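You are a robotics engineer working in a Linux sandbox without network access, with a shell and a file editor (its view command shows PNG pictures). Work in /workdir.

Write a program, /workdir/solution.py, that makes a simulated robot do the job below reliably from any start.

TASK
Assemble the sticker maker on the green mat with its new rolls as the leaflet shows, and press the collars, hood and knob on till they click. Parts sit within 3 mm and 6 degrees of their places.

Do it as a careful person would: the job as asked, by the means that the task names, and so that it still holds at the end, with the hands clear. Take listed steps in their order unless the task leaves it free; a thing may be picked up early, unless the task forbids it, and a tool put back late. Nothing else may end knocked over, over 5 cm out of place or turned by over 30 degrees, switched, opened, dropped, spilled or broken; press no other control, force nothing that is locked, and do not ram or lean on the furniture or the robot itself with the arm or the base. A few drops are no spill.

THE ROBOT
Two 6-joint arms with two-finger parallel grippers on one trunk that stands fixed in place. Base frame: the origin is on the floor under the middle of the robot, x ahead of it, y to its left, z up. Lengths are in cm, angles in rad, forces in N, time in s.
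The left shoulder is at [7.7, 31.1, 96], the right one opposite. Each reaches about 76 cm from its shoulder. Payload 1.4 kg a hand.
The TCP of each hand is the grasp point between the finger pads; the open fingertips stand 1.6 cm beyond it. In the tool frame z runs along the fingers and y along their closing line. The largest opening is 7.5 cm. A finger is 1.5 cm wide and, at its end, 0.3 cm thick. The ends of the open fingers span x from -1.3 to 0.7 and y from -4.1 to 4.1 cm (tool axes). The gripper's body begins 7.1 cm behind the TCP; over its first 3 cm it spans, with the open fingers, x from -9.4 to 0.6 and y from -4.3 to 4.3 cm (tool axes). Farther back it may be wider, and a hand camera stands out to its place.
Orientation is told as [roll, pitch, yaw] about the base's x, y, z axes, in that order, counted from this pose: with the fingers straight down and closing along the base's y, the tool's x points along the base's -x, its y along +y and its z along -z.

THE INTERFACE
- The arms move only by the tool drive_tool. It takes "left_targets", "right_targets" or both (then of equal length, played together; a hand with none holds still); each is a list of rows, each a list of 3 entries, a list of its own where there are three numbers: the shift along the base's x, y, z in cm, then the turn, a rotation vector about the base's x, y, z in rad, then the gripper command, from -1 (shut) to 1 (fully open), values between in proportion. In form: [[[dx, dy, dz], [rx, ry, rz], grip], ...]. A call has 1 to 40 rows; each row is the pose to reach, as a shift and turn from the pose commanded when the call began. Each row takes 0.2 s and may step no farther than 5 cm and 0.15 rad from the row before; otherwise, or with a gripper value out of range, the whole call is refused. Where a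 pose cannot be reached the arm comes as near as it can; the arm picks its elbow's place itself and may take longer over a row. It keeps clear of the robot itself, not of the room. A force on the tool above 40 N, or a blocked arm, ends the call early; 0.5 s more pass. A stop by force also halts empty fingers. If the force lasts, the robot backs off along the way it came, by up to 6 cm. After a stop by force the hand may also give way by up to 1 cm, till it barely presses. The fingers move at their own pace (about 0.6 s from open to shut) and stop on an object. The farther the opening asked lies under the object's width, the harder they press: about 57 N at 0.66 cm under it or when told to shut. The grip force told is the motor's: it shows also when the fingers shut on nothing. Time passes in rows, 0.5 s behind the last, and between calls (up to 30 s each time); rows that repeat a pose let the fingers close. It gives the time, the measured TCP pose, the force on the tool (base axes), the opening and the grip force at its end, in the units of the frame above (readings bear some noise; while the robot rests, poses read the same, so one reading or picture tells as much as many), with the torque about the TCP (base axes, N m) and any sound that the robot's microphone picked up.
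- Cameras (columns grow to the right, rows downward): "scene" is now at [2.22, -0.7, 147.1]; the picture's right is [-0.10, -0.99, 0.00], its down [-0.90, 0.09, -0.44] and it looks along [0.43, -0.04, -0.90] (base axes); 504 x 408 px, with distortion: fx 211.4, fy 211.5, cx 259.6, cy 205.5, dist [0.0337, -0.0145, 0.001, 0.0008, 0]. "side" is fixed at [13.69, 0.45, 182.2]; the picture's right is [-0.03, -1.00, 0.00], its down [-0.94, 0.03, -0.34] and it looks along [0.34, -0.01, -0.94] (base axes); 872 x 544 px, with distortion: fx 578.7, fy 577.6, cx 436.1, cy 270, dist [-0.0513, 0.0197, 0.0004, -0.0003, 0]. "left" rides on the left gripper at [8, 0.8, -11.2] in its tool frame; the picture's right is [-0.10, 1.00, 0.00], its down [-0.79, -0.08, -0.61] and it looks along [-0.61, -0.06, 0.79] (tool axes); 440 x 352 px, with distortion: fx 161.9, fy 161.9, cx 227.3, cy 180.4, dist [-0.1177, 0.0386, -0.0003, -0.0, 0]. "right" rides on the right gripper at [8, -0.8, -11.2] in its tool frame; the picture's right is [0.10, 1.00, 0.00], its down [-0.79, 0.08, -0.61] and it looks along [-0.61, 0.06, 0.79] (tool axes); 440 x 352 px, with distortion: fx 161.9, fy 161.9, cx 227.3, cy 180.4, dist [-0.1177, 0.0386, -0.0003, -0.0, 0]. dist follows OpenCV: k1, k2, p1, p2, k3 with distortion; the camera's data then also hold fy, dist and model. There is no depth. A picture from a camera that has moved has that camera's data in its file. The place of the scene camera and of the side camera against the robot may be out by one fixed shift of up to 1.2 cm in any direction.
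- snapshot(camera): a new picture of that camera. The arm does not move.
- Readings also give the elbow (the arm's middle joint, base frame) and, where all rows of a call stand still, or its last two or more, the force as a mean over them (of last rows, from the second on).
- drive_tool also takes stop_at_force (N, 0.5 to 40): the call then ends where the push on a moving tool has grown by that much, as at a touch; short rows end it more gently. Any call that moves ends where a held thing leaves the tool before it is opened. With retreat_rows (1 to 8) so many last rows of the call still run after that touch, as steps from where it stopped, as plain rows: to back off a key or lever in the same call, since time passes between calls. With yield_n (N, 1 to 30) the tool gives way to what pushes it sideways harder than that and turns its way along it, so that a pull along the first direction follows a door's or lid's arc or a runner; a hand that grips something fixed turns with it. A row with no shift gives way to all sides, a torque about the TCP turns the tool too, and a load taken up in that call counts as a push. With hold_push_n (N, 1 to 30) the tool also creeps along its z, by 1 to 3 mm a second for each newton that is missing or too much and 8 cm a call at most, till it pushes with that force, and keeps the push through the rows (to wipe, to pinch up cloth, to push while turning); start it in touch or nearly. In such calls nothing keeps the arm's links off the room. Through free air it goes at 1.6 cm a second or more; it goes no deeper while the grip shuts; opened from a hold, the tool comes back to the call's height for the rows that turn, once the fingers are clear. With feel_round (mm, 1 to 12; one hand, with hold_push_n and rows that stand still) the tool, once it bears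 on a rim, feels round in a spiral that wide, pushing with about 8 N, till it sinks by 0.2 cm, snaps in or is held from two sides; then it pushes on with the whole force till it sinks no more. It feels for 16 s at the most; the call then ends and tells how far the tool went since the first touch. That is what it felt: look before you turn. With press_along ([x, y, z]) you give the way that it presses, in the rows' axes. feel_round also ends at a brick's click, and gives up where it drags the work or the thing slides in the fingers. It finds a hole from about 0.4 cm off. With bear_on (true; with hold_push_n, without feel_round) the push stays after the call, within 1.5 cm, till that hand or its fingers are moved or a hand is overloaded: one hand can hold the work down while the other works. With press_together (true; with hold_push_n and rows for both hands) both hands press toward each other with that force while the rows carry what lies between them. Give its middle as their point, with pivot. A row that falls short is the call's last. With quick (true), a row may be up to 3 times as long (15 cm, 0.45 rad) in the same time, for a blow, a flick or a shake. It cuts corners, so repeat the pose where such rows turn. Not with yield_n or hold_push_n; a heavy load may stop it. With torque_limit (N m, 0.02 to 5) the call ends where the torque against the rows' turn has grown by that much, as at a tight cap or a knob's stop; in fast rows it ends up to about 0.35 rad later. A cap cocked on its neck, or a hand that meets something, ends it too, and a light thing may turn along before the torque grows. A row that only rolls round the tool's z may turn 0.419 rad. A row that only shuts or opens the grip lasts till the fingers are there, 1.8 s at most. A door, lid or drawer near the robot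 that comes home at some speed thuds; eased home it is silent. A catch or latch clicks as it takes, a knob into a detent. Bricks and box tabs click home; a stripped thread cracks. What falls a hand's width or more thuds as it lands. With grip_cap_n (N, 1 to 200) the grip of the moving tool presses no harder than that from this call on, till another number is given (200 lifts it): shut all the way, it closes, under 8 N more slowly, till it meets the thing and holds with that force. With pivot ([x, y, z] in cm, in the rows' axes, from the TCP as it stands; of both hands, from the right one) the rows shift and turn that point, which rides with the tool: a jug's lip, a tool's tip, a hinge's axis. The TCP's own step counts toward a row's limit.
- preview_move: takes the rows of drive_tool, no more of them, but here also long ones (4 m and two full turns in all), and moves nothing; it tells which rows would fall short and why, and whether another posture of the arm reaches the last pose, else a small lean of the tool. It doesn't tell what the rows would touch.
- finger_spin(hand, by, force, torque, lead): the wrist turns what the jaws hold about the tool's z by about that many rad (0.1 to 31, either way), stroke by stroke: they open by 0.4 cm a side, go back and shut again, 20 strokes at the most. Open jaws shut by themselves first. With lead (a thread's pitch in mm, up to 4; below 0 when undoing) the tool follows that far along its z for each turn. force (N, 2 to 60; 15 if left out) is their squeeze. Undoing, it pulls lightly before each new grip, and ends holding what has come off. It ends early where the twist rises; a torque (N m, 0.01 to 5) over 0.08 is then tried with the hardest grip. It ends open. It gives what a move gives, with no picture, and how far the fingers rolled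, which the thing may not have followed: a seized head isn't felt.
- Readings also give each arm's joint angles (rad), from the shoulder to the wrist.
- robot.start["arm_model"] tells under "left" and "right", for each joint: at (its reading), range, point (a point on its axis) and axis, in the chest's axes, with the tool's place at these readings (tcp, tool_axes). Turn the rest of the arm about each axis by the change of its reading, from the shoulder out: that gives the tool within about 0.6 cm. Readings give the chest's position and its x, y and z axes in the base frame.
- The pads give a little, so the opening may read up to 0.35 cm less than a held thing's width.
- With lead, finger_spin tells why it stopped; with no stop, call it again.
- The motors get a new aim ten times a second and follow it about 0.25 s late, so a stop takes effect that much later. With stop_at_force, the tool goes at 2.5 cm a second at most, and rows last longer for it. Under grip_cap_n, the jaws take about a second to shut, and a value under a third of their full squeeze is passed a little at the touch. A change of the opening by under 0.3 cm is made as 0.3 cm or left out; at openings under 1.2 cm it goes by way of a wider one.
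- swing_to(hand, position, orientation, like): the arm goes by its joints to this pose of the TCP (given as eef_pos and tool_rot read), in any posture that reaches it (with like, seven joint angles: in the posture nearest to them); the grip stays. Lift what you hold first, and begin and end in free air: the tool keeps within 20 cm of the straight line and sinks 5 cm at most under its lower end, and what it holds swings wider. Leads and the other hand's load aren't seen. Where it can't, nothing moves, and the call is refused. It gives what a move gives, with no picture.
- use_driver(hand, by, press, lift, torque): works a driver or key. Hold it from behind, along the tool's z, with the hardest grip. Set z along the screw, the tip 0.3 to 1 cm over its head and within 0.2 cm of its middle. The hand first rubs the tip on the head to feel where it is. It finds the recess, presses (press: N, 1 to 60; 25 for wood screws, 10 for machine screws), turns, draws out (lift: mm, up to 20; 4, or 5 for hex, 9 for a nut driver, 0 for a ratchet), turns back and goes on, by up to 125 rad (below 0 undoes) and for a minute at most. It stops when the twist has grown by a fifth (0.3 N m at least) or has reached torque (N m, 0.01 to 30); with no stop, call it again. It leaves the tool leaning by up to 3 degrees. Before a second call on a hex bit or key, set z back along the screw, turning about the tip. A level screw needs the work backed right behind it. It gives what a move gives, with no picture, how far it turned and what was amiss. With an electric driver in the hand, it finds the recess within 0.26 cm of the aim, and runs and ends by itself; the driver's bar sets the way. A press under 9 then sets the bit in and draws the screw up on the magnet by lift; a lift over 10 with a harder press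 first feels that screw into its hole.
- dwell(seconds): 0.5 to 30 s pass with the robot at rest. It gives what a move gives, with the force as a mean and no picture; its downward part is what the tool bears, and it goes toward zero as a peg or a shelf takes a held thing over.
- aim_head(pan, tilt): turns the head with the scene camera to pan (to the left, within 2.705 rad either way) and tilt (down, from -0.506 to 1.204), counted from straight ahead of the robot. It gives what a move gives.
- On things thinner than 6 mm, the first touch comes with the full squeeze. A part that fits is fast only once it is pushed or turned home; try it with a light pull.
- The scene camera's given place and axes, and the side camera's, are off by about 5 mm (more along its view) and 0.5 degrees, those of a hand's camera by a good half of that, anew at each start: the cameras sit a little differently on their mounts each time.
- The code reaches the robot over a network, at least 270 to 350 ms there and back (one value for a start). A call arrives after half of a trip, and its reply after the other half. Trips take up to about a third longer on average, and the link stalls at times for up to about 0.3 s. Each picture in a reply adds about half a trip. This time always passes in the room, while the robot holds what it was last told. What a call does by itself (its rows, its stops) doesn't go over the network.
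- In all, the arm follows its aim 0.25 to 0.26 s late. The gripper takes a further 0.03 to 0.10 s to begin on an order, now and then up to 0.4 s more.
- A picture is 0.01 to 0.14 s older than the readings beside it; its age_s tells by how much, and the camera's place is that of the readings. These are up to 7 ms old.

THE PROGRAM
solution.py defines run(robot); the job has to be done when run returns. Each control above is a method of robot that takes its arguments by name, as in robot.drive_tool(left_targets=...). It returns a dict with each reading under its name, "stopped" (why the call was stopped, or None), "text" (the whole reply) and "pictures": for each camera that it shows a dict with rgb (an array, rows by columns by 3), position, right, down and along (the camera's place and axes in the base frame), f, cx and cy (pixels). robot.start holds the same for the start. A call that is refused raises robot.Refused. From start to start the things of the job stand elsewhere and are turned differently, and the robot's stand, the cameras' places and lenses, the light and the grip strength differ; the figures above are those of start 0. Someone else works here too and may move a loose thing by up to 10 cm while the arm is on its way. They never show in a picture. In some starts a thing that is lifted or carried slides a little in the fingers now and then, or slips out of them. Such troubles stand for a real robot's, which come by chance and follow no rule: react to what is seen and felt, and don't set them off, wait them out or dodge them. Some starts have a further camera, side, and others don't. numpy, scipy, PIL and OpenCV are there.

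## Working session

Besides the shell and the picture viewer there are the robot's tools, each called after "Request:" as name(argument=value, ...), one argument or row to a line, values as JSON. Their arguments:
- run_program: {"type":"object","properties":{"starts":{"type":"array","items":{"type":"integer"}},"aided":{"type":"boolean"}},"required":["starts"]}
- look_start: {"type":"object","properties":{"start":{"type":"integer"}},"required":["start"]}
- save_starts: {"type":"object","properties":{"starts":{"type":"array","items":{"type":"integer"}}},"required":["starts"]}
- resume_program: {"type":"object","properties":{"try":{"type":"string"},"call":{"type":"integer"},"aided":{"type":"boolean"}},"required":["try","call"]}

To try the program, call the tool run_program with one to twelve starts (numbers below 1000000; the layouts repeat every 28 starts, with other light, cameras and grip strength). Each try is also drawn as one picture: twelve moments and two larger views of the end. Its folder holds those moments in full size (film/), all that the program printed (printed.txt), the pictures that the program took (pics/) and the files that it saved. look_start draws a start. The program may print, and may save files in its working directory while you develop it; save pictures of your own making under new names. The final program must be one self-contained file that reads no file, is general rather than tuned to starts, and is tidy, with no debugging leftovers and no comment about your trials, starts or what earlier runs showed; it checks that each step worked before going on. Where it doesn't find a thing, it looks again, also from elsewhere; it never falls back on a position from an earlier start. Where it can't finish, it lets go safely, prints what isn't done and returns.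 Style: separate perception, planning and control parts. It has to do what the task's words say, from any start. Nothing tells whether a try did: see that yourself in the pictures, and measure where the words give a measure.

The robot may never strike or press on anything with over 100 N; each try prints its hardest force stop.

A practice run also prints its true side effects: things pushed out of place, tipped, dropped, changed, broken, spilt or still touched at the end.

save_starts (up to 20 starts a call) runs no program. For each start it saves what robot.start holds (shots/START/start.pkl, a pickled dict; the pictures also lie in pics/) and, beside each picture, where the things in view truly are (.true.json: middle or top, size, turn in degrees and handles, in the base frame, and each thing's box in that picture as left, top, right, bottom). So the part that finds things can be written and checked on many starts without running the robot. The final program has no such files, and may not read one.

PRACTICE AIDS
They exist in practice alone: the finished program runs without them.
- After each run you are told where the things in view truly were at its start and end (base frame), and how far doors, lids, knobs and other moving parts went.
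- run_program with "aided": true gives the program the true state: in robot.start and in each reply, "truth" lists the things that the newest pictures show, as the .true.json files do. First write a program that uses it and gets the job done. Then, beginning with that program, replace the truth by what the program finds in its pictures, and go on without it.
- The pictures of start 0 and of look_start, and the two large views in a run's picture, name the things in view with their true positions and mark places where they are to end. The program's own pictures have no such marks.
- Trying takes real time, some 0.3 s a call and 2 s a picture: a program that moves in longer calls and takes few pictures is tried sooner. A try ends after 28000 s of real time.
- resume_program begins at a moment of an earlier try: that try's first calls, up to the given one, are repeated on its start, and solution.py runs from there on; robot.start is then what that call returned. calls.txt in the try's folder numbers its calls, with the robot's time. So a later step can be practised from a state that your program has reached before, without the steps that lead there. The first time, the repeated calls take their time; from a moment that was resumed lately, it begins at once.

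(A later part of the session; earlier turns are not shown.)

View /workdir/tmp/a.png

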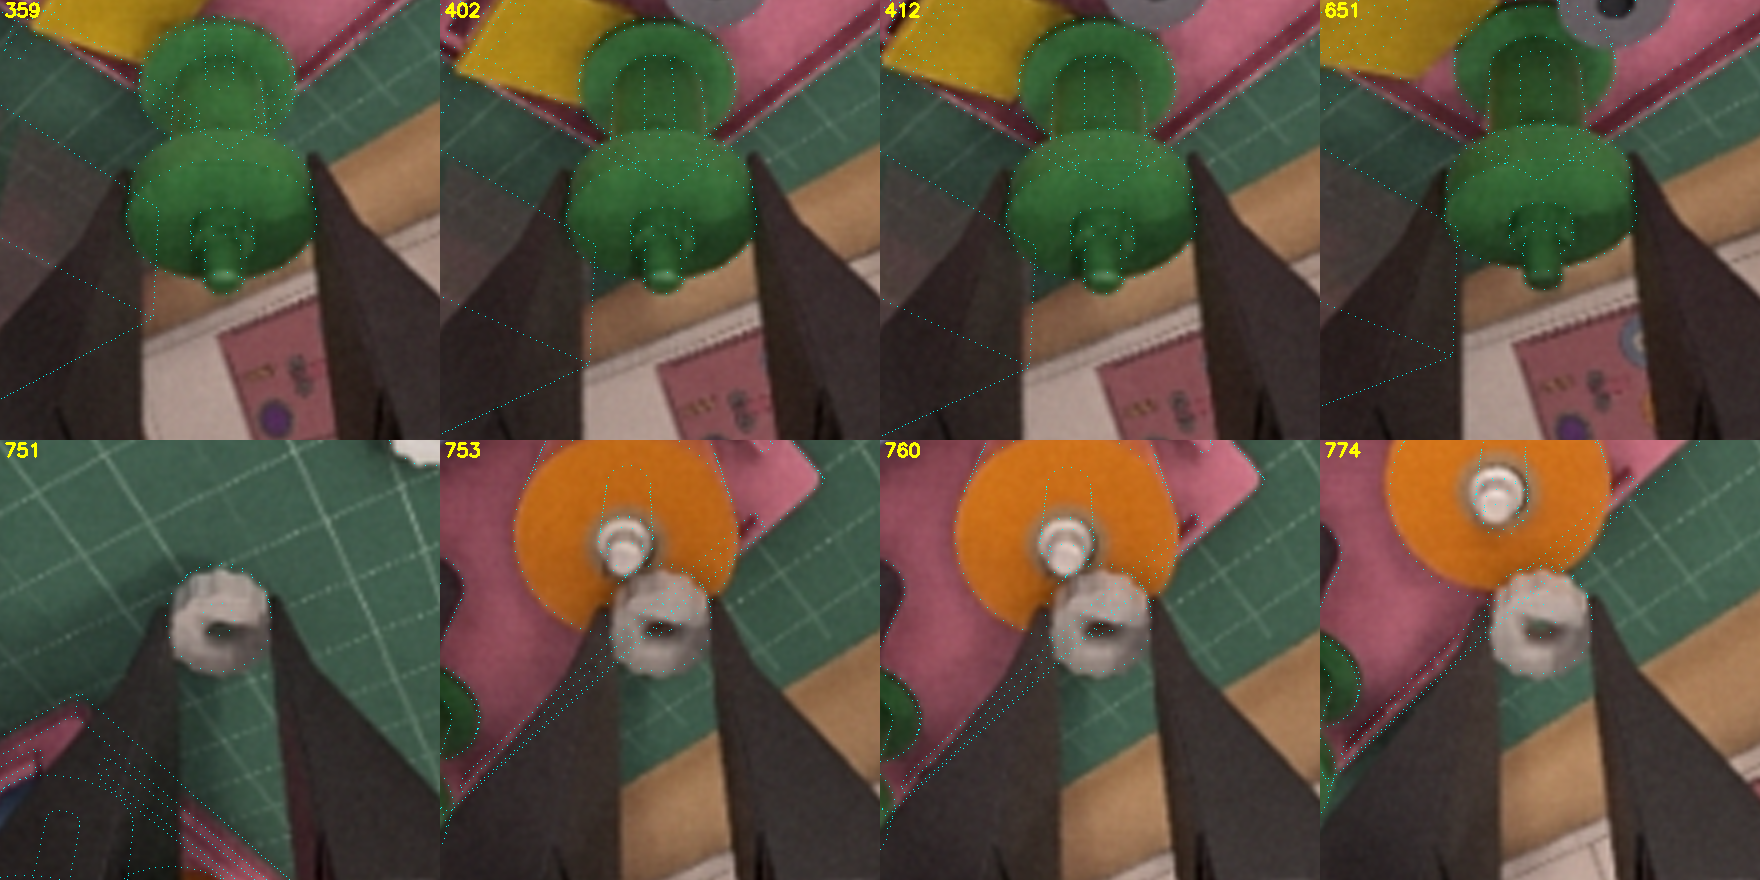

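```bash
cd /workdir; wc -l src/*; cat src/00_head.py src/10_geometry.py src/30_shapes.py
```

```text
   15 src/00_head.py
  161 src/10_geometry.py
  292 src/20_camera.py
  200 src/30_shapes.py
  319 src/40_finding.py
  303 src/50_planning.py
  181 src/60_arm.py
  419 src/70_skills.py
 1890 total
"""Assembles the sticker maker on the green mat, in the order of its leaflet.

Lengths are in cm and angles in rad. The world frame is the mat's: its origin is the middle of
the mat's top, x points away from the robot, y to the robot's left and z up. The mat's printed
grid tells where a hand's camera truly is, which the readings of the soft arms do not.
"""
from collections import namedtuple
from copy import copy
from functools import lru_cache
from itertools import product

import cv2
import numpy as np
from scipy.spatial.transform import Rotation


# =============================================================================================
# Geometry
# =============================================================================================

UP = np.array([0., 0., 1.])
FINGERS_DOWN = np.diag([-1., 1., -1.])


def rotation(vector):
    return Rotation.from_rotvec(np.array(vector, float)).as_matrix()


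def rotvec(matrix):
    return Rotation.from_matrix(matrix).as_rotvec()


def about(axis, angle):
    """Rotation matrix (or a stack of them) about the x, y or z axis, given as 0, 1 or 2."""
    angle = np.asarray(angle, float)
    i, j = (axis + 1) % 3, (axis + 2) % 3
    out = np.zeros(angle.shape + (3, 3))
    out[..., axis, axis] = 1
    out[..., i, i] = out[..., j, j] = np.cos(angle)
    out[..., j, i] = np.sin(angle)
    out[..., i, j] = -np.sin(angle)
    return out


def pose(turn=np.eye(3), place=(0, 0, 0)):
    turn, place = np.asarray(turn, float), np.asarray(place, float)
    out = np.zeros(np.broadcast_shapes(turn.shape[:-2], place.shape[:-1]) + (4, 4))
    out[..., :3, :3], out[..., :3, 3], out[..., 3, 3] = turn, place, 1
    return out


def flat_pose(x, y, z=0., yaw=0.):
    return pose(about(2, yaw), (x, y, z))


def inverse(frame):
    turn = np.swapaxes(frame[..., :3, :3], -1, -2)
    return pose(turn, -(turn @ frame[..., :3, 3:])[..., 0])


def apply(frame, points):
    """The points moved by a pose, or by each of a stack of poses."""
    points = np.asarray(points, float)
    place = frame[..., None, :3, 3] if points.ndim > 1 else frame[..., :3, 3]
    return points @ np.swapaxes(frame[..., :3, :3], -1, -2) + place


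def shifted(frame, shift):
    return pose(frame[..., :3, :3], frame[..., :3, 3] + shift)


def twisted(frame, twist):
    """The frame moved by a shift and a turn about its own origin, both along the outer axes."""
    return pose(rotation(twist[3:]) @ frame[:3, :3], frame[:3, 3] + twist[:3])


def twist_between(start, goal):
    return np.r_[goal[:3, 3] - start[:3, 3], rotvec(goal[:3, :3] @ start[:3, :3].T)]


def length(vectors):
    return np.linalg.norm(vectors, axis=-1)


def unit(vectors):
    return vectors / np.maximum(length(vectors), 1e-9)[..., None]


def turn_onto(start, goal):
    """The least rotation that takes one direction onto another."""
    axis = np.cross(start, goal)
    return rotation(unit(axis) * np.arctan2(length(axis), np.dot(start, goal)))


def tilt_of(frame):
    return np.arccos(np.clip(frame[..., 2, 2], -1, 1))


def yaw_of(frame):
    return np.arctan2(frame[..., 1, 0], frame[..., 0, 0])


def wrapped(angle, period=2 * np.pi):
    return (angle + period / 2) % period - period / 2


def tool_turn(yaw, pitch=0., roll=0.):
    """Tool axes. With pitch the fingers point ahead along the yaw; roll tips the closing line."""
    return about(2, yaw) @ about(1, -np.asarray(pitch)) @ about(0, roll) @ FINGERS_DOWN


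# ---- The arm's links, in the robot's base frame ----

SIDES = {'left': 1, 'right': -1}
JOINT_LOW = np.array([-2.583, -1.536, 0.24, -1.536, 0.035, -2.059])
JOINT_HIGH = np.array([3.019, 2.059, 3.054, 1.536, 3.107, 2.059])
SHOULDER_OUT, UPPER_ARM, WRIST_DROP = 2., 26.4, 7.4
FOREARM = np.array([24.5, 0., 6.])
WRIST_TO_TCP = np.array([-4.4, 0., -16.63])


def shoulder(side):
    return np.array([6., 30. * side, 96.])


def forward(q, side):
    """The tool's pose for six joint angles (or a stack of them)."""
    q = np.moveaxis(np.asarray(q, float), -1, 0)
    turn = about(2, -side * q[0])
    place = shoulder(side) + turn[..., 0] * SHOULDER_OUT
    turn = turn @ about(1, q[1])
    place = place + turn[..., 2] * UPPER_ARM
    turn = turn @ about(1, q[2] - np.pi / 2)
    place = place + turn @ FOREARM
    turn = turn @ about(1, q[3] - np.pi / 2)
    place = place - turn[..., 2] * WRIST_DROP
    turn = turn @ about(0, side * (q[4] - np.pi / 2)) @ about(2, side * q[5])
    return pose(turn @ FINGERS_DOWN, place + turn @ WRIST_TO_TCP)


def joints_for(tool, side):
    """Joint angles for a tool pose (or a stack); out of reach, the elbow is beyond its limit."""
    turn = tool[..., :3, :3] @ FINGERS_DOWN
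    wrist = tool[..., :3, 3] - turn @ WRIST_TO_TCP - shoulder(side)
    bearing = np.arctan2(wrist[..., 1], wrist[..., 0])
    local = about(2, -bearing) @ turn
    lean = np.arctan2(local[..., 0, 2], local[..., 2, 2])
    swing = -np.arcsin(np.clip(local[..., 1, 2], -1, 1))
    spin = np.arctan2(local[..., 1, 0], local[..., 1, 1])
    out = np.hypot(wrist[..., 0], wrist[..., 1]) - SHOULDER_OUT + WRIST_DROP * np.sin(lean)
    up = wrist[..., 2] + WRIST_DROP * np.cos(lean)
    fore = length(FOREARM)
    cosine = (out ** 2 + up ** 2 - UPPER_ARM ** 2 - fore ** 2) / (2 * UPPER_ARM * fore)
    bend = np.arccos(np.clip(cosine, -1, 1))
    lift = np.arctan2(out, up) - np.arctan2(fore * np.sin(bend), UPPER_ARM + fore * np.cos(bend))
    elbow = bend + np.arctan2(FOREARM[2], FOREARM[0])
    return np.stack([-side * bearing, lift, elbow - np.maximum(cosine - 1, 0),
                     lean - lift - elbow + np.pi, side * swing + np.pi / 2, side * spin], -1)


def joint_margin(q):
    """How far the joints are from their limits; a nearly straight elbow counts for less."""
    room = np.minimum(q - JOINT_LOW, JOINT_HIGH - q)
    room[..., 2] *= 0.3
    return room.min(-1)


def within_limits(q):
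    return np.clip(q, JOINT_LOW + .02, JOINT_HIGH - .02)


def jacobian(q, side):
    here, moved = forward(q, side), forward(q + 1e-5 * np.eye(6), side)
    turns = rotvec(moved[:, :3, :3] @ here[:3, :3].T)
    return np.c_[moved[:, :3, 3] - here[:3, 3], turns].T / 1e-5


# =============================================================================================
# Perception: the shapes of the parts, and fitting them to edges in the pictures
# =============================================================================================

# Upright solids in a part's own frame, whose origin is the middle of its underside.
# A cylinder or box of no height is only a line on a face, such as the rim of a hole.
Cylinder = namedtuple('Cylinder', 'x y radius low high')
Box = namedtuple('Box', 'x y half_x half_y low high')

PLATE_TOP = 1.
ROLLER_PINS = [Cylinder(1.2, y, .29, PLATE_TOP, 4.23) for y in (1.05, -1.05)]
SPINDLES = [Cylinder(-5.02, y, .6, PLATE_TOP, 4.85) for y in (3.3, -3.3)]
SPINDLE_STUBS = [Cylinder(s.x, s.y, .38, s.high, 5.7) for s in SPINDLES]
SPOOL_PIN = Cylinder(5.5, 3.4, .39, PLATE_TOP, 3.43)
SLOT_BLOCK = Box(5.6, -1.6, 2.1, .56, PLATE_TOP, 2.08)
SLOT = Box(5.6, -1.6, 1.73, .23, 2.08, 2.08)
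RAILS = ([Box(0, y, 7., .16, PLATE_TOP, 1.7) for y in (6.45, -6.45)]
         + [Box(x, 0, .16, 5., PLATE_TOP, 1.7) for x in (8.45, -8.45)])
HOOD_SHELL = Box(0, 0, 9., 7., 0, 5.3)
HOOD_BAR = Box(0, 0, 1.93, .63, 5.3, 7.2)
HOOD_RING = [Cylinder(SPOOL_PIN.x, SPOOL_PIN.y, radius, 5.33, 5.33) for radius in (.81, 1.13)]
HOLDER = Box(0, 0, 2.3, .8, 0, .97)
HOLDER_POSE = flat_pose(-10.5, -6., yaw=np.pi / 2)
SPOOL_FLANGE = Cylinder(0, 0, 2.1, 4.1, 5.)
SPOOL_NECK = Cylinder(0, 0, .69, 5., 5.5)
SPOOL_STUB = Cylinder(0, 0, .39, 5.5, 6.5)


def bored(radius, height, *rims):
    return [Cylinder(0, 0, radius, 0, height)] + [Cylinder(0, 0, r, height, height) for r in rims]


SHAPES = {
    'base': [Box(0, 0, 9., 7., 0, PLATE_TOP), SPOOL_PIN, SLOT_BLOCK, SLOT, *ROLLER_PINS, *SPINDLES,
             *SPINDLE_STUBS, *RAILS],
    'roller': bored(1., 3.8, .3),
    'guide': [Box(0, 0, 1.7, .19, 0, 4.)],
    'spool': [Cylinder(0, 0, 2.1, 0, .3), Cylinder(0, 0, 1.19, .3, 4.1), SPOOL_FLANGE, SPOOL_NECK,
              SPOOL_STUB],
    'adhesive roll': bored(2.5, 3.8, .62),
    'backing roll': bored(2.5, 3.8, .62),
    'collar': bored(1.18, .95, .36),
    'hood': [HOOD_SHELL, HOOD_BAR, *HOOD_RING],
    'knob': bored(1.66, 1.8),
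}


def volume_points(shape, step, inset=0.):
    """Points all through a shape and on its faces, which lie by the inset within the true ones."""
    clouds = []
    for solid in shape:
        half = np.array([solid[2], solid[-3], (solid.high - solid.low) / 2])
        if half[2] == 0:
            continue
        half = np.maximum(half - inset, .02)
        axes = [np.linspace(-1, 1, max(int(np.ceil(2 * h / step)) + 1, 3 if k < 2 else 2)) for k, h in enumerate(half)]
        cloud = np.stack(np.meshgrid(*axes), -1).reshape(-1, 3)
        if isinstance(solid, Cylinder):
            cloud[:, :2] = unit(cloud[:, :2]) * abs(cloud[:, :2]).max(1)[:, None]
        clouds.append(cloud * half + [solid.x, solid.y, (solid.low + solid.high) / 2])
    return np.vstack(clouds) if clouds else np.zeros((0, 3))


def distance(points, things, most=3.):
    """Signed distance from points to the nearest of the things, given as (shape, pose), up to most."""
    flat = points.reshape(-1, 3)
    nearest = np.array(np.broadcast_to(most, points.shape[:-1]), float).ravel()
    for shape, frame in things:
        solids = [solid for solid in shape if solid.high > solid.low]
        reach = np.max([(abs(s.x) + s[2], abs(s.y) + s[-3], max(s.high, -s.low)) for s in solids], 0)
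        local = (flat - frame[:3, 3]) @ frame[:3, :3]
        beyond = abs(local) - reach
        near = np.flatnonzero((beyond[:, 0] < nearest) & (beyond[:, 1] < nearest) & (beyond[:, 2] < nearest))
        x, y, z = local[near].T
        for solid in solids:
            above = np.maximum(z - solid.high, solid.low - z)
            if isinstance(solid, Cylinder):
                beside = np.hypot(x - solid.x, y - solid.y) - solid.radius
            else:
                beside = outside(abs(x - solid.x) - solid.half_x, abs(y - solid.y) - solid.half_y)
            nearest[near] = np.minimum(nearest[near], outside(beside, above))
    return nearest.reshape(points.shape[:-1])


def outside(a, b):
    """Signed distance to a corner, from the signed distances to its two faces."""
    return np.hypot(np.maximum(a, 0), np.maximum(b, 0)) + np.minimum(np.maximum(a, b), 0)


def edge_points(shape, eye, step):
    """Points on a shape's edges and outline as seen from the eye, and the edges' directions."""
    points, directions = [], []

    def add_line(start, end):
        count = int(length(end - start) / step)
        points.append(start + np.outer((np.arange(count) + .5) / max(count, 1), end - start))
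        directions.append(np.tile(unit(end - start), (count, 1)))

    for solid in shape:
        foot, rise = np.array([solid.x, solid.y, solid.low]), UP * (solid.high - solid.low)
        if isinstance(solid, Cylinder):
            angles = np.linspace(0, 2 * np.pi, max(8, int(2 * np.pi * solid.radius / step)), endpoint=False)
            spokes = about(2, angles)
            for z in {solid.low, solid.high}:
                points.append(spokes[..., 0] * solid.radius + [solid.x, solid.y, z])
                directions.append(spokes[..., 1])
            sight = eye - foot
            spread = np.arccos(min(solid.radius / max(length(sight[:2]), 1e-6), 1))
            for angle in np.arctan2(sight[1], sight[0]) + np.array([-spread, spread]):
                start = foot + about(2, angle)[:, 0] * solid.radius
                add_line(start, start + rise)
        else:
            corners = foot + np.array([[1, 1, 0], [1, -1, 0], [-1, -1, 0], [-1, 1, 0]]) * [solid.half_x, solid.half_y, 0]
            for start, end in zip(corners, np.roll(corners, 1, 0)):
                add_line(start, start + rise)
                for z in {0, rise[2]}:
                    add_line(start + UP * z, end + UP * z)
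    return np.vstack(points), np.vstack(directions)


def hides(shape, points, eye, inset=.03):
    """Which points lie behind the shape as seen from the eye, all in the shape's frame."""
    far = length(eye - points)
    way = (eye - points) / far[:, None]
    way = np.where(abs(way) < 1e-9, 1e-9, way)
    hidden = np.zeros(len(points), bool)
    for solid in shape:
        if solid.high == solid.low:
            continue
        span = (np.array([solid.low + inset, solid.high - inset]) - points[:, 2:]) / way[:, 2:]
        enter, leave, offset = span.min(1), span.max(1), points[:, :2] - solid[:2]
        if isinstance(solid, Cylinder):
            a, b = (way[:, :2] ** 2).sum(1), (offset * way[:, :2]).sum(1)
            root = b * b - a * ((offset ** 2).sum(1) - (solid.radius - inset) ** 2)
            half = np.sqrt(np.maximum(root, 0))
            enter = np.maximum(enter, (-b - half) / a)
            leave = np.where(root > 0, np.minimum(leave, (-b + half) / a), -1)
        else:
            for k in (0, 1):
                span = (np.array([-1, 1]) * (solid[2 + k] - inset) - offset[:, k:k + 1]) / way[:, k:k + 1]
                enter, leave = np.maximum(enter, span.min(1)), np.minimum(leave, span.max(1))
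        hidden |= (leave > np.maximum(enter, 0)) & (enter < far)
    return hidden


def covered(points, eye, others, inset=-.1):
    """Which points are hidden by any of the other things, given as (shape, pose)."""
    hidden = np.zeros(len(points), bool)
    for shape, frame in others:
        back = inverse(frame)
        hidden |= hides(shape, apply(back, points), apply(back, eye), inset)
    return hidden


Fit = namedtuple('Fit', 'frame support count spread')
ON_MAT = np.array([1., 1., .01, .002, .002, .3])
ANY_POSE = np.array([1., 1., 1., .4, .4, .3])


def fit_edges(shape, frame, views, doubt=ON_MAT, others=(), reaches=(3, 2, 1.5, 1.5), step=.25):
    """Refines a pose so that the shape's edges lie on edges in the views.

    The doubt tells how far the pose may shift and turn. The support is the share of the
    visible edge points that lie on an edge in the end.
    """
    start, prior = frame, np.diag(1 / np.asarray(doubt) ** 2)
    for reach in reaches:
        jacs, misses, weights = [], [], []
        for view in views:
            eye = apply(inverse(frame), view.eye)
            local, along = edge_points(shape, eye, step)
            world = apply(frame, local)
            uv = view.project(world)
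            seen = view.shows(uv) & ((world - view.eye) @ view.frame[:3, 2] > 3)
            seen[seen] = ~hides(shape, local[seen], eye) & ~covered(world[seen], view.eye, others)
            if seen.sum() < 4:
                continue
            world, uv = world[seen], uv[seen]
            tangents = (view.project(world + .02 * along[seen] @ frame[:3, :3].T) - uv) / .02
            normals = unit(tangents)[:, ::-1] * [1, -1]
            offsets, change = profiles(view.rgb.astype(np.float32), uv, normals, reach)
            miss, height = best_peaks(offsets, length(change), np.exp(-.85 * (offsets[1:-1] / reach) ** 2))
            slope = np.array([((view.project(world + .01 * e) - uv) * normals).sum(1) for e in np.eye(3)]).T / .01
            jacs.append(np.c_[slope, np.cross(world - frame[:3, 3], slope)])
            misses.append(miss)
            weights.append(np.c_[np.clip((height - 3) / 22, 0, 1), np.minimum(length(tangents) * step / 2, 1)])
        if not jacs:
            return Fit(frame, 0., 0, np.asarray(doubt, float))
        jac, miss, (clear, share) = np.vstack(jacs), np.concatenate(misses), np.vstack(weights).T
        twist, gone = np.zeros(6), twist_between(start, frame)
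        for scale in (.6, .45, .3, .3, .3):
            left = miss - jac @ twist
            trust = 6 * clear * share / (1 + (left / (scale * reach)) ** 2)
            information = jac.T @ (jac * trust[:, None]) + prior
            twist = np.linalg.solve(information, jac.T @ (trust * miss) - prior @ gone)
        frame = twisted(frame, twist)
    support = np.average(np.sqrt(clear) * np.exp(-(left / .7) ** 2), weights=share)
    return Fit(frame, support, share.sum(), np.sqrt(np.diag(np.linalg.inv(information))))
```

```bash
cd /workdir; cat src/40_finding.py
```

```text
# =============================================================================================
# Perception: finding the parts
# =============================================================================================

# Colours as hue range (degrees) and least saturation, once the mat has given the white balance.
HUES = {'mat': (180, 230, .2), 'wood': (280, 330, .2), 'pink': (0, 30, .3), 'purple': (38, 70, .35),
        'blue': (110, 165, .17), 'green': (215, 245, .5), 'yellow': (265, 290, .6), 'orange': (291, 315, .6)}
LABELS = {name: k + 1 for k, name in enumerate([*HUES, 'white', 'grey'])}
GREY_AGAINST_MAT = np.array([.33, .17])
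PAINT = {'base': [('pink', SHAPES['base'][:1])],
         'hood': [('pink', [HOOD_BAR]), ('grey', [HOOD_SHELL])],
         'adhesive roll': [('orange', SHAPES['adhesive roll'])],
         'backing roll': [('blue', SHAPES['backing roll'])],
         'spool': [('green', SHAPES['spool'])],
         'knob': [('purple', SHAPES['knob'])],
         'guide': [('yellow', [SHAPES['guide'][0]._replace(low=HOLDER.high)])],
         'collar': [('white', SHAPES['collar'])],
         'roller': [('grey', SHAPES['roller'])]}
# Heights over the ground at which a part's colour is looked for, and the blob's radius there.
SLICES = {'base': ([1.], 7.), 'hood': ([6.3], 1.2), 'adhesive roll': ([2.], 2.5),
          'backing roll': ([2.], 2.5), 'spool': ([2.1], 1.6), 'knob': ([1.], 1.6),
          'guide': ([2.6, .2], 1.), 'collar': ([.6], 1.2), 'roller': ([1.], 1.1)}
ROUND = ('roller', 'spool', 'adhesive roll', 'backing roll', 'collar', 'knob')
SAME_BOTH_WAYS_UP = ('roller', 'adhesive roll', 'backing roll', 'collar', 'guide')
LARGE = ('base', 'hood')
SEARCH_AREA = ((-20., 24.), (-50., 50.))


def middle_of(kind):
    return UP * max(solid.high for solid in SHAPES[kind]) / 2


def colour_labels(view, mat_colour):
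    light = np.log(cv2.GaussianBlur(view.rgb, (0, 0), .6) + np.float32(10)) - np.log(mat_colour + 10)
    red, blue = np.moveaxis(light[..., [0, 2]] - light[..., 1:2] - GREY_AGAINST_MAT, -1, 0)
    hue, saturation = np.degrees(np.arctan2(blue, red)) % 360, np.hypot(red, blue)
    labels = np.zeros(hue.shape, np.uint8)
    labels[(saturation < .17) & (light.mean(2) > .45)] = LABELS['white']
    labels[(saturation < .17) & (light.mean(2) < .35)] = LABELS['grey']
    for name, (low, high, least) in HUES.items():
        labels[(hue > low) & (hue < high) & (saturation > least)] = LABELS[name]
    return labels


def silhouette(view, things):
    """Mask of the pixels that the things, given as (shape, pose), may cover."""
    mask = np.zeros(view.blocked.shape, np.uint8)
    for shape, frame in things:
        for solid in shape:
            points = apply(frame, volume_points([solid], 2., -.25))
            local = apply(inverse(view.frame), points)
            points = points[local[:, 2] > .45 * length(local)]
            if len(points) > 2:
                cv2.fillConvexPoly(mask, cv2.convexHull(np.round(view.project(points)).astype(np.int32)), 1)
    return mask > 0


def colour_votes(sights, colour, points):
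    """How much the points are seen in the colour, and how much they are seen at all.

    A sight is a view with a mask of the pixels that tell nothing.
    """
    hits, seen = np.zeros((2,) + points.shape[:-1])
    for view, unknown in sights:
        offset, uv = points - view.eye, view.project(points)
        far = length(offset)
        shown = view.shows(uv, 1) & (offset @ view.frame[:3, 2] > .45 * far) & (offset[..., 2] < -.2 * far)
        columns, rows = np.moveaxis(np.where(shown[..., None], uv + .5, 0).astype(int), -1, 0)
        weight = (shown & ~unknown[rows, columns]) * np.minimum((25 / far) ** 2, 1)
        label = view.labels[rows, columns]
        hit, bare = label == LABELS[colour], (label == LABELS['mat']) | (label == LABELS['wood'])
        seen += weight * np.where(hit | bare, 1, .3)
        hits += weight * hit
    return hits, seen


def colour_match(kind, frames, sights):
    """The share of the part that is seen in its colour, for a stack of poses."""
    shares = []
    for colour, solids in PAINT[kind]:
        size = max(2 * max(solid[2:-2]) for solid in solids)
        local = volume_points(solids, max(.8, size / 11), .15)
        hits, seen = colour_votes(sights, colour, apply(frames, local))
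        shares.append(hits.sum(1) / (seen.sum(1) + .05 * len(local)))
    return np.mean(shares, 0)


def ground_height(points, things):
    """Height of the table, the mat or a large flat part under each point."""
    height = np.where((abs(points[..., :2]) <= MAT_HALF).all(-1), 0, -MAT_THICKNESS)
    for shape, frame in things:
        slab = shape[0]
        if isinstance(slab, Box) and slab.half_y > 5:
            local = (points[..., :2] - frame[:2, 3]) @ frame[:2, :2]
            height = np.where((abs(local) <= slab[2:4]).all(-1), frame[2, 3] + slab.high, height)
    return height


def rested(kind, turns, spots, things):
    """Poses in which the part, turned so and with its middle over the spots, touches the ground."""
    local = volume_points(SHAPES[kind][:3], 3. if kind in LARGE else .6) - middle_of(kind)
    points = apply(pose(turns, np.c_[spots, np.zeros(len(spots))]), local)
    height = (ground_height(points, things) - points[..., 2]).max(1)
    return pose(turns, np.c_[spots, height] - turns @ middle_of(kind))


def resting_turns(kind, spot):
    """The ways in which a part may rest at a spot: upright, lying, or leaning on the mat's edge."""
    half_turn = about(2, np.radians(np.arange(0, 180, 15)))
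    if kind in LARGE:
        return [half_turn]
    lying = half_turn @ about(0, np.pi / 2)
    if kind not in SAME_BOTH_WAYS_UP or kind == 'guide':
        lying = np.r_[lying, about(2, np.pi) @ lying]
    if kind == 'guide':
        return [half_turn, lying]
    families = [np.eye(3)[None], lying]
    for axis in (0, 1):
        if abs(abs(spot[axis]) - MAT_HALF[axis]) < 3.5:
            hinge = np.cross(UP, np.eye(3)[axis] * np.sign(spot[axis]))
            families += [rotation(np.outer(np.radians(leans), hinge)) for leans in ((12, 18, 24), (31, 38, 46))]
    return families


def likely_spots(kind, sights, things, count):
    """Places where the views agree on a blob of the part's colour and size."""
    cell, (heights, radius) = .4, SLICES[kind]
    grid = np.stack(np.meshgrid(*(np.arange(*span, cell) for span in SEARCH_AREA), [0.], indexing='ij'), -1)[:, :, 0]
    ground, score = ground_height(grid, things), 0
    for height in heights:
        hits, seen = colour_votes(sights, PAINT[kind][0][0], grid + UP * (ground + height)[..., None])
        share = hits / (seen + .1)
        inner, outer = (cv2.GaussianBlur(share, (0, 0), k * radius / cell) for k in (.5, 1.5))
        score = np.maximum(score, inner - outer)
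    reach = 2 * int(1.2 * radius / cell) + 1
    peaks = (score == cv2.dilate(score, np.ones((reach, reach), np.uint8))) & (score > max(.06, .35 * score.max()))
    return grid[peaks][np.argsort(-score[peaks])[:count], :2]


def closest_sights(sights, point, count=6):
    def nearness(sight):
        view, unknown = sight
        uv = view.project(point)
        shown = view.shows(uv) and not unknown[int(uv[1]), int(uv[0])]
        return (.1 + shown) * max(unit(point - view.eye) @ view.frame[:3, 2] - .45, 0) ** .3 / length(point - view.eye)
    return sorted(sights, key=nearness, reverse=True)[:count]


def colour_pose(kind, turns, spot, sights, things):
    """The pose near a spot, turned in about one of these ways, that fills the part's colour best."""
    spots = np.tile(spot, (len(turns), 1))
    moves = np.mgrid[-1:2, -1:2, -1:2].reshape(3, -1).T[np.argsort(np.arange(27) != 13)]
    for step, keep in ((.8, 4), (.7, 3), (.5, 2), (.3, 2), (.2, 1), (.1, 1)):
        tried_turns = (about(2, moves[:, 2] * step * .15) @ turns[:, None]).reshape(-1, 3, 3)
        tried_spots = (spots[:, None] + moves[:, :2] * step).reshape(-1, 2)
        frames = rested(kind, tried_turns, tried_spots, things)
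        match = colour_match(kind, frames, sights).reshape(len(turns), -1)
        kept = np.argsort(-match.max(1))[:keep]
        best = kept * len(moves) + match.argmax(1)[kept]
        turns, spots = tried_turns[best], tried_spots[best]
    return frames[best[0]], match.max()


def is_upright(frame):
    return tilt_of(frame) < .05


def refined(shape, frame, views, things, reaches=(3, 2, 1.5, 1.5), free=False):
    """Fits a resting part to the edges. Unless it leans or is set free, it stays flat on its ground."""
    opaque = [thing for thing in things if thing[0] is not SHAPES['hood']]
    flat = abs(np.sin(2 * tilt_of(frame))) < .06 and not free
    doubt = np.array([1, 1, .002, .0005, .0005, .3] if flat else [.5, .5, .2, .15, .15, .3])
    return fit_edges(shape, frame, views, doubt, opaque, reaches, .4 if shape[0][2] > 5 else .25)


def sights_for(kind, views, things):
    """The views, each with the pixels that other things cover. The base's plate hides nothing."""
    if kind != 'hood':
        things = [(SPINDLES + SPINDLE_STUBS if shape is SHAPES['base'] else shape, frame) for shape, frame in things]
    return [(view, silhouette(view, things)) for view in views]


def find_part(kind, views, things, furniture=()):
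    """The likeliest pose of a part of this kind beside the known things, and a score up to 1."""
    sights, wide = sights_for(kind, views, things), (5, 4, 3, 2, 1.5, 1.5)
    best_score, best_frame = 0., None
    for spot in likely_spots(kind, sights, things, 4):
        near = closest_sights(sights, np.r_[spot, 1.])
        close_views = [view for view, _ in near]

        def score_of(fit):
            return fit.support * (1 + 2 * colour_match(kind, fit.frame[None], near)[0]) / 3 * min(fit.count / 15, 1)

        guesses = [colour_pose(kind, turns, spot, near, things) for turns in resting_turns(kind, spot)]
        frames = [frame for frame, match in guesses if match > .3]
        if kind in LARGE:
            frames += [frame @ flat_pose(0, 0, yaw=np.pi) for frame in frames]
        fits = [refined(SHAPES[kind], frame, close_views, things, wide) for frame in frames]
        if not fits:
            continue
        fit = max(fits, key=lambda fit: score_of(fit) + .04 * is_upright(fit.frame))
        freed = refined(SHAPES[kind], fit.frame, close_views, things, wide, free=True)
        if score_of(freed) > score_of(fit) + .1:
            fit = freed
        middle = apply(fit.frame, middle_of(kind))
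        if score_of(fit) > best_score and middle[0] > SEARCH_AREA[0][0] and distance(middle, furniture) > .6:
            best_score, best_frame = score_of(fit), fit.frame
    return best_frame, best_score


def find_leaflet(views):
    """The leaflet as a slab that leans back from its white foot behind the mat, or None."""
    xs, ys = np.arange(MAT_HALF[0] + 2, 34, .5), np.arange(-60, 60, .5)
    grid = np.stack(np.meshgrid(xs, ys, [-MAT_THICKNESS], indexing='ij'), -1)[:, :, 0]
    hits, seen = colour_votes([(view, view.blocked) for view in views], 'white', grid)
    paper = cv2.morphologyEx((hits > .4 * seen + .02).astype(np.uint8), cv2.MORPH_OPEN, np.ones((3, 9), np.uint8))
    if paper.sum() < 100:
        return None
    front = np.argmax(paper.any(1))
    span = ys[paper[front:front + 8].any(0)]
    sheet = Box(1., 0, 1., max(np.ptp(span) / 2, 21.), -1., 30.)
    return [sheet], pose(about(1, .38), (xs[front] - .5, (span[0] + span[-1]) / 2, -MAT_THICKNESS))


def fit_in_hand(kind, held, view, mount, others):
    """Fits a held part in the tool's frame, where the pads leave it free in their plane alone."""
    from_world = mount @ inverse(view.frame)
    view = copy(view)
    view.frame = mount
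    others = [(shape, from_world @ frame) for shape, frame in others if shape is not SHAPES['hood']]
    return fit_edges(SHAPES[kind], held, [view], [.3, .03, .3, .01, .1, .01], others, (6, 4, 3, 2, 1.5, 1.5),
                     .5 if kind in LARGE else .2)


# ---- What is known of the table ----

KIT = ['base', 'hood', 'adhesive roll', 'backing roll', 'spool', 'knob', 'guide', 'collar', 'collar',
       'roller', 'roller']
GROUND = [([Box(0, 0, 200., 200., -20., -MAT_THICKNESS), Box(0, 0, *MAT_HALF, -20., 0)], np.eye(4))]


class Part:
    """A part of the kit. It lies at frame, or sits on the base at seat, or is held or lost."""

    def __init__(self, kind):
        self.kind, self.shape = kind, SHAPES[kind]
        self.frame = self.seat = self.last_seen = None
        self.held = False
        self.valid_from, self.inspected = 0, None

    @property
    def lost(self):
        return self.frame is None and self.seat is None and not self.held


class Scene:
    """The parts, the furniture and the views that they are known from."""

    def __init__(self):
        self.parts = [Part(kind) for kind in KIT]
        self.base = self.parts[0]
        self.furniture = [([HOLDER], HOLDER_POSE)]
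        self.views = []

    def frame_of(self, part):
        if part.seat is None or self.base.frame is None:
            return part.frame
        return self.base.frame @ part.seat

    def things(self, *without):
        frames = [(part, self.frame_of(part)) for part in self.parts if part not in without]
        return [(part.shape, frame) for part, frame in frames if frame is not None]

    def obstacles(self, *without):
        return self.things(*without) + self.furniture + GROUND

    def assembly(self):
        """The shape of the base with the opaque parts that sit on it."""
        solids = list(self.base.shape)
        for part in self.parts:
            if part.seat is not None and part.kind != 'hood':
                x, y, z = part.seat[:3, 3]
                solids += [s._replace(x=s.x + x, y=s.y + y, low=s.low + z, high=s.high + z) for s in part.shape]
        return solids

    def lose(self, part, point=None):
        """Forgets where a part is, and that the views so far could tell."""
        part.last_seen = apply(self.frame_of(part), middle_of(part.kind)) if point is None else point
        self.set_down(part, None)

    def set_down(self, part, frame):
        part.frame, part.seat, part.held, part.valid_from = frame, None, False, len(self.views)

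    def add(self, view):
        """Takes in a view, and loses the parts that it should show and does not."""
        missing = [part for part in self.parts if part.frame is not None and self.denies(view, part)]
        for part in missing:
            print('The %s is no longer where it was.' % part.kind)
            self.lose(part)
        self.views.append(view)

    def denies(self, view, part):
        colour, solids = PAINT[part.kind][0]
        points = apply(part.frame, volume_points(solids, 2. if part.kind == 'base' else .8, .3))
        if length(points.mean(0) - view.eye) > 36 or view.shows(view.project(points)).mean() < .5:
            return False
        hits, seen = colour_votes(sights_for(part.kind, [view], self.things(part)), colour, points)
        return (seen > 0).mean() > .5 and hits.sum() < (.6 if part.kind == 'base' else .3) * seen.sum()

    def find(self, part):
        """Looks for a part in the views that are still valid for it."""
        views = self.views[part.valid_from:][-16:]
        frame, score = find_part(part.kind, views, self.things(part), self.furniture) if views else (None, 0)
        if score > (.27 if part.kind == 'hood' else .42):
            part.frame = frame
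            return True
        return False
```

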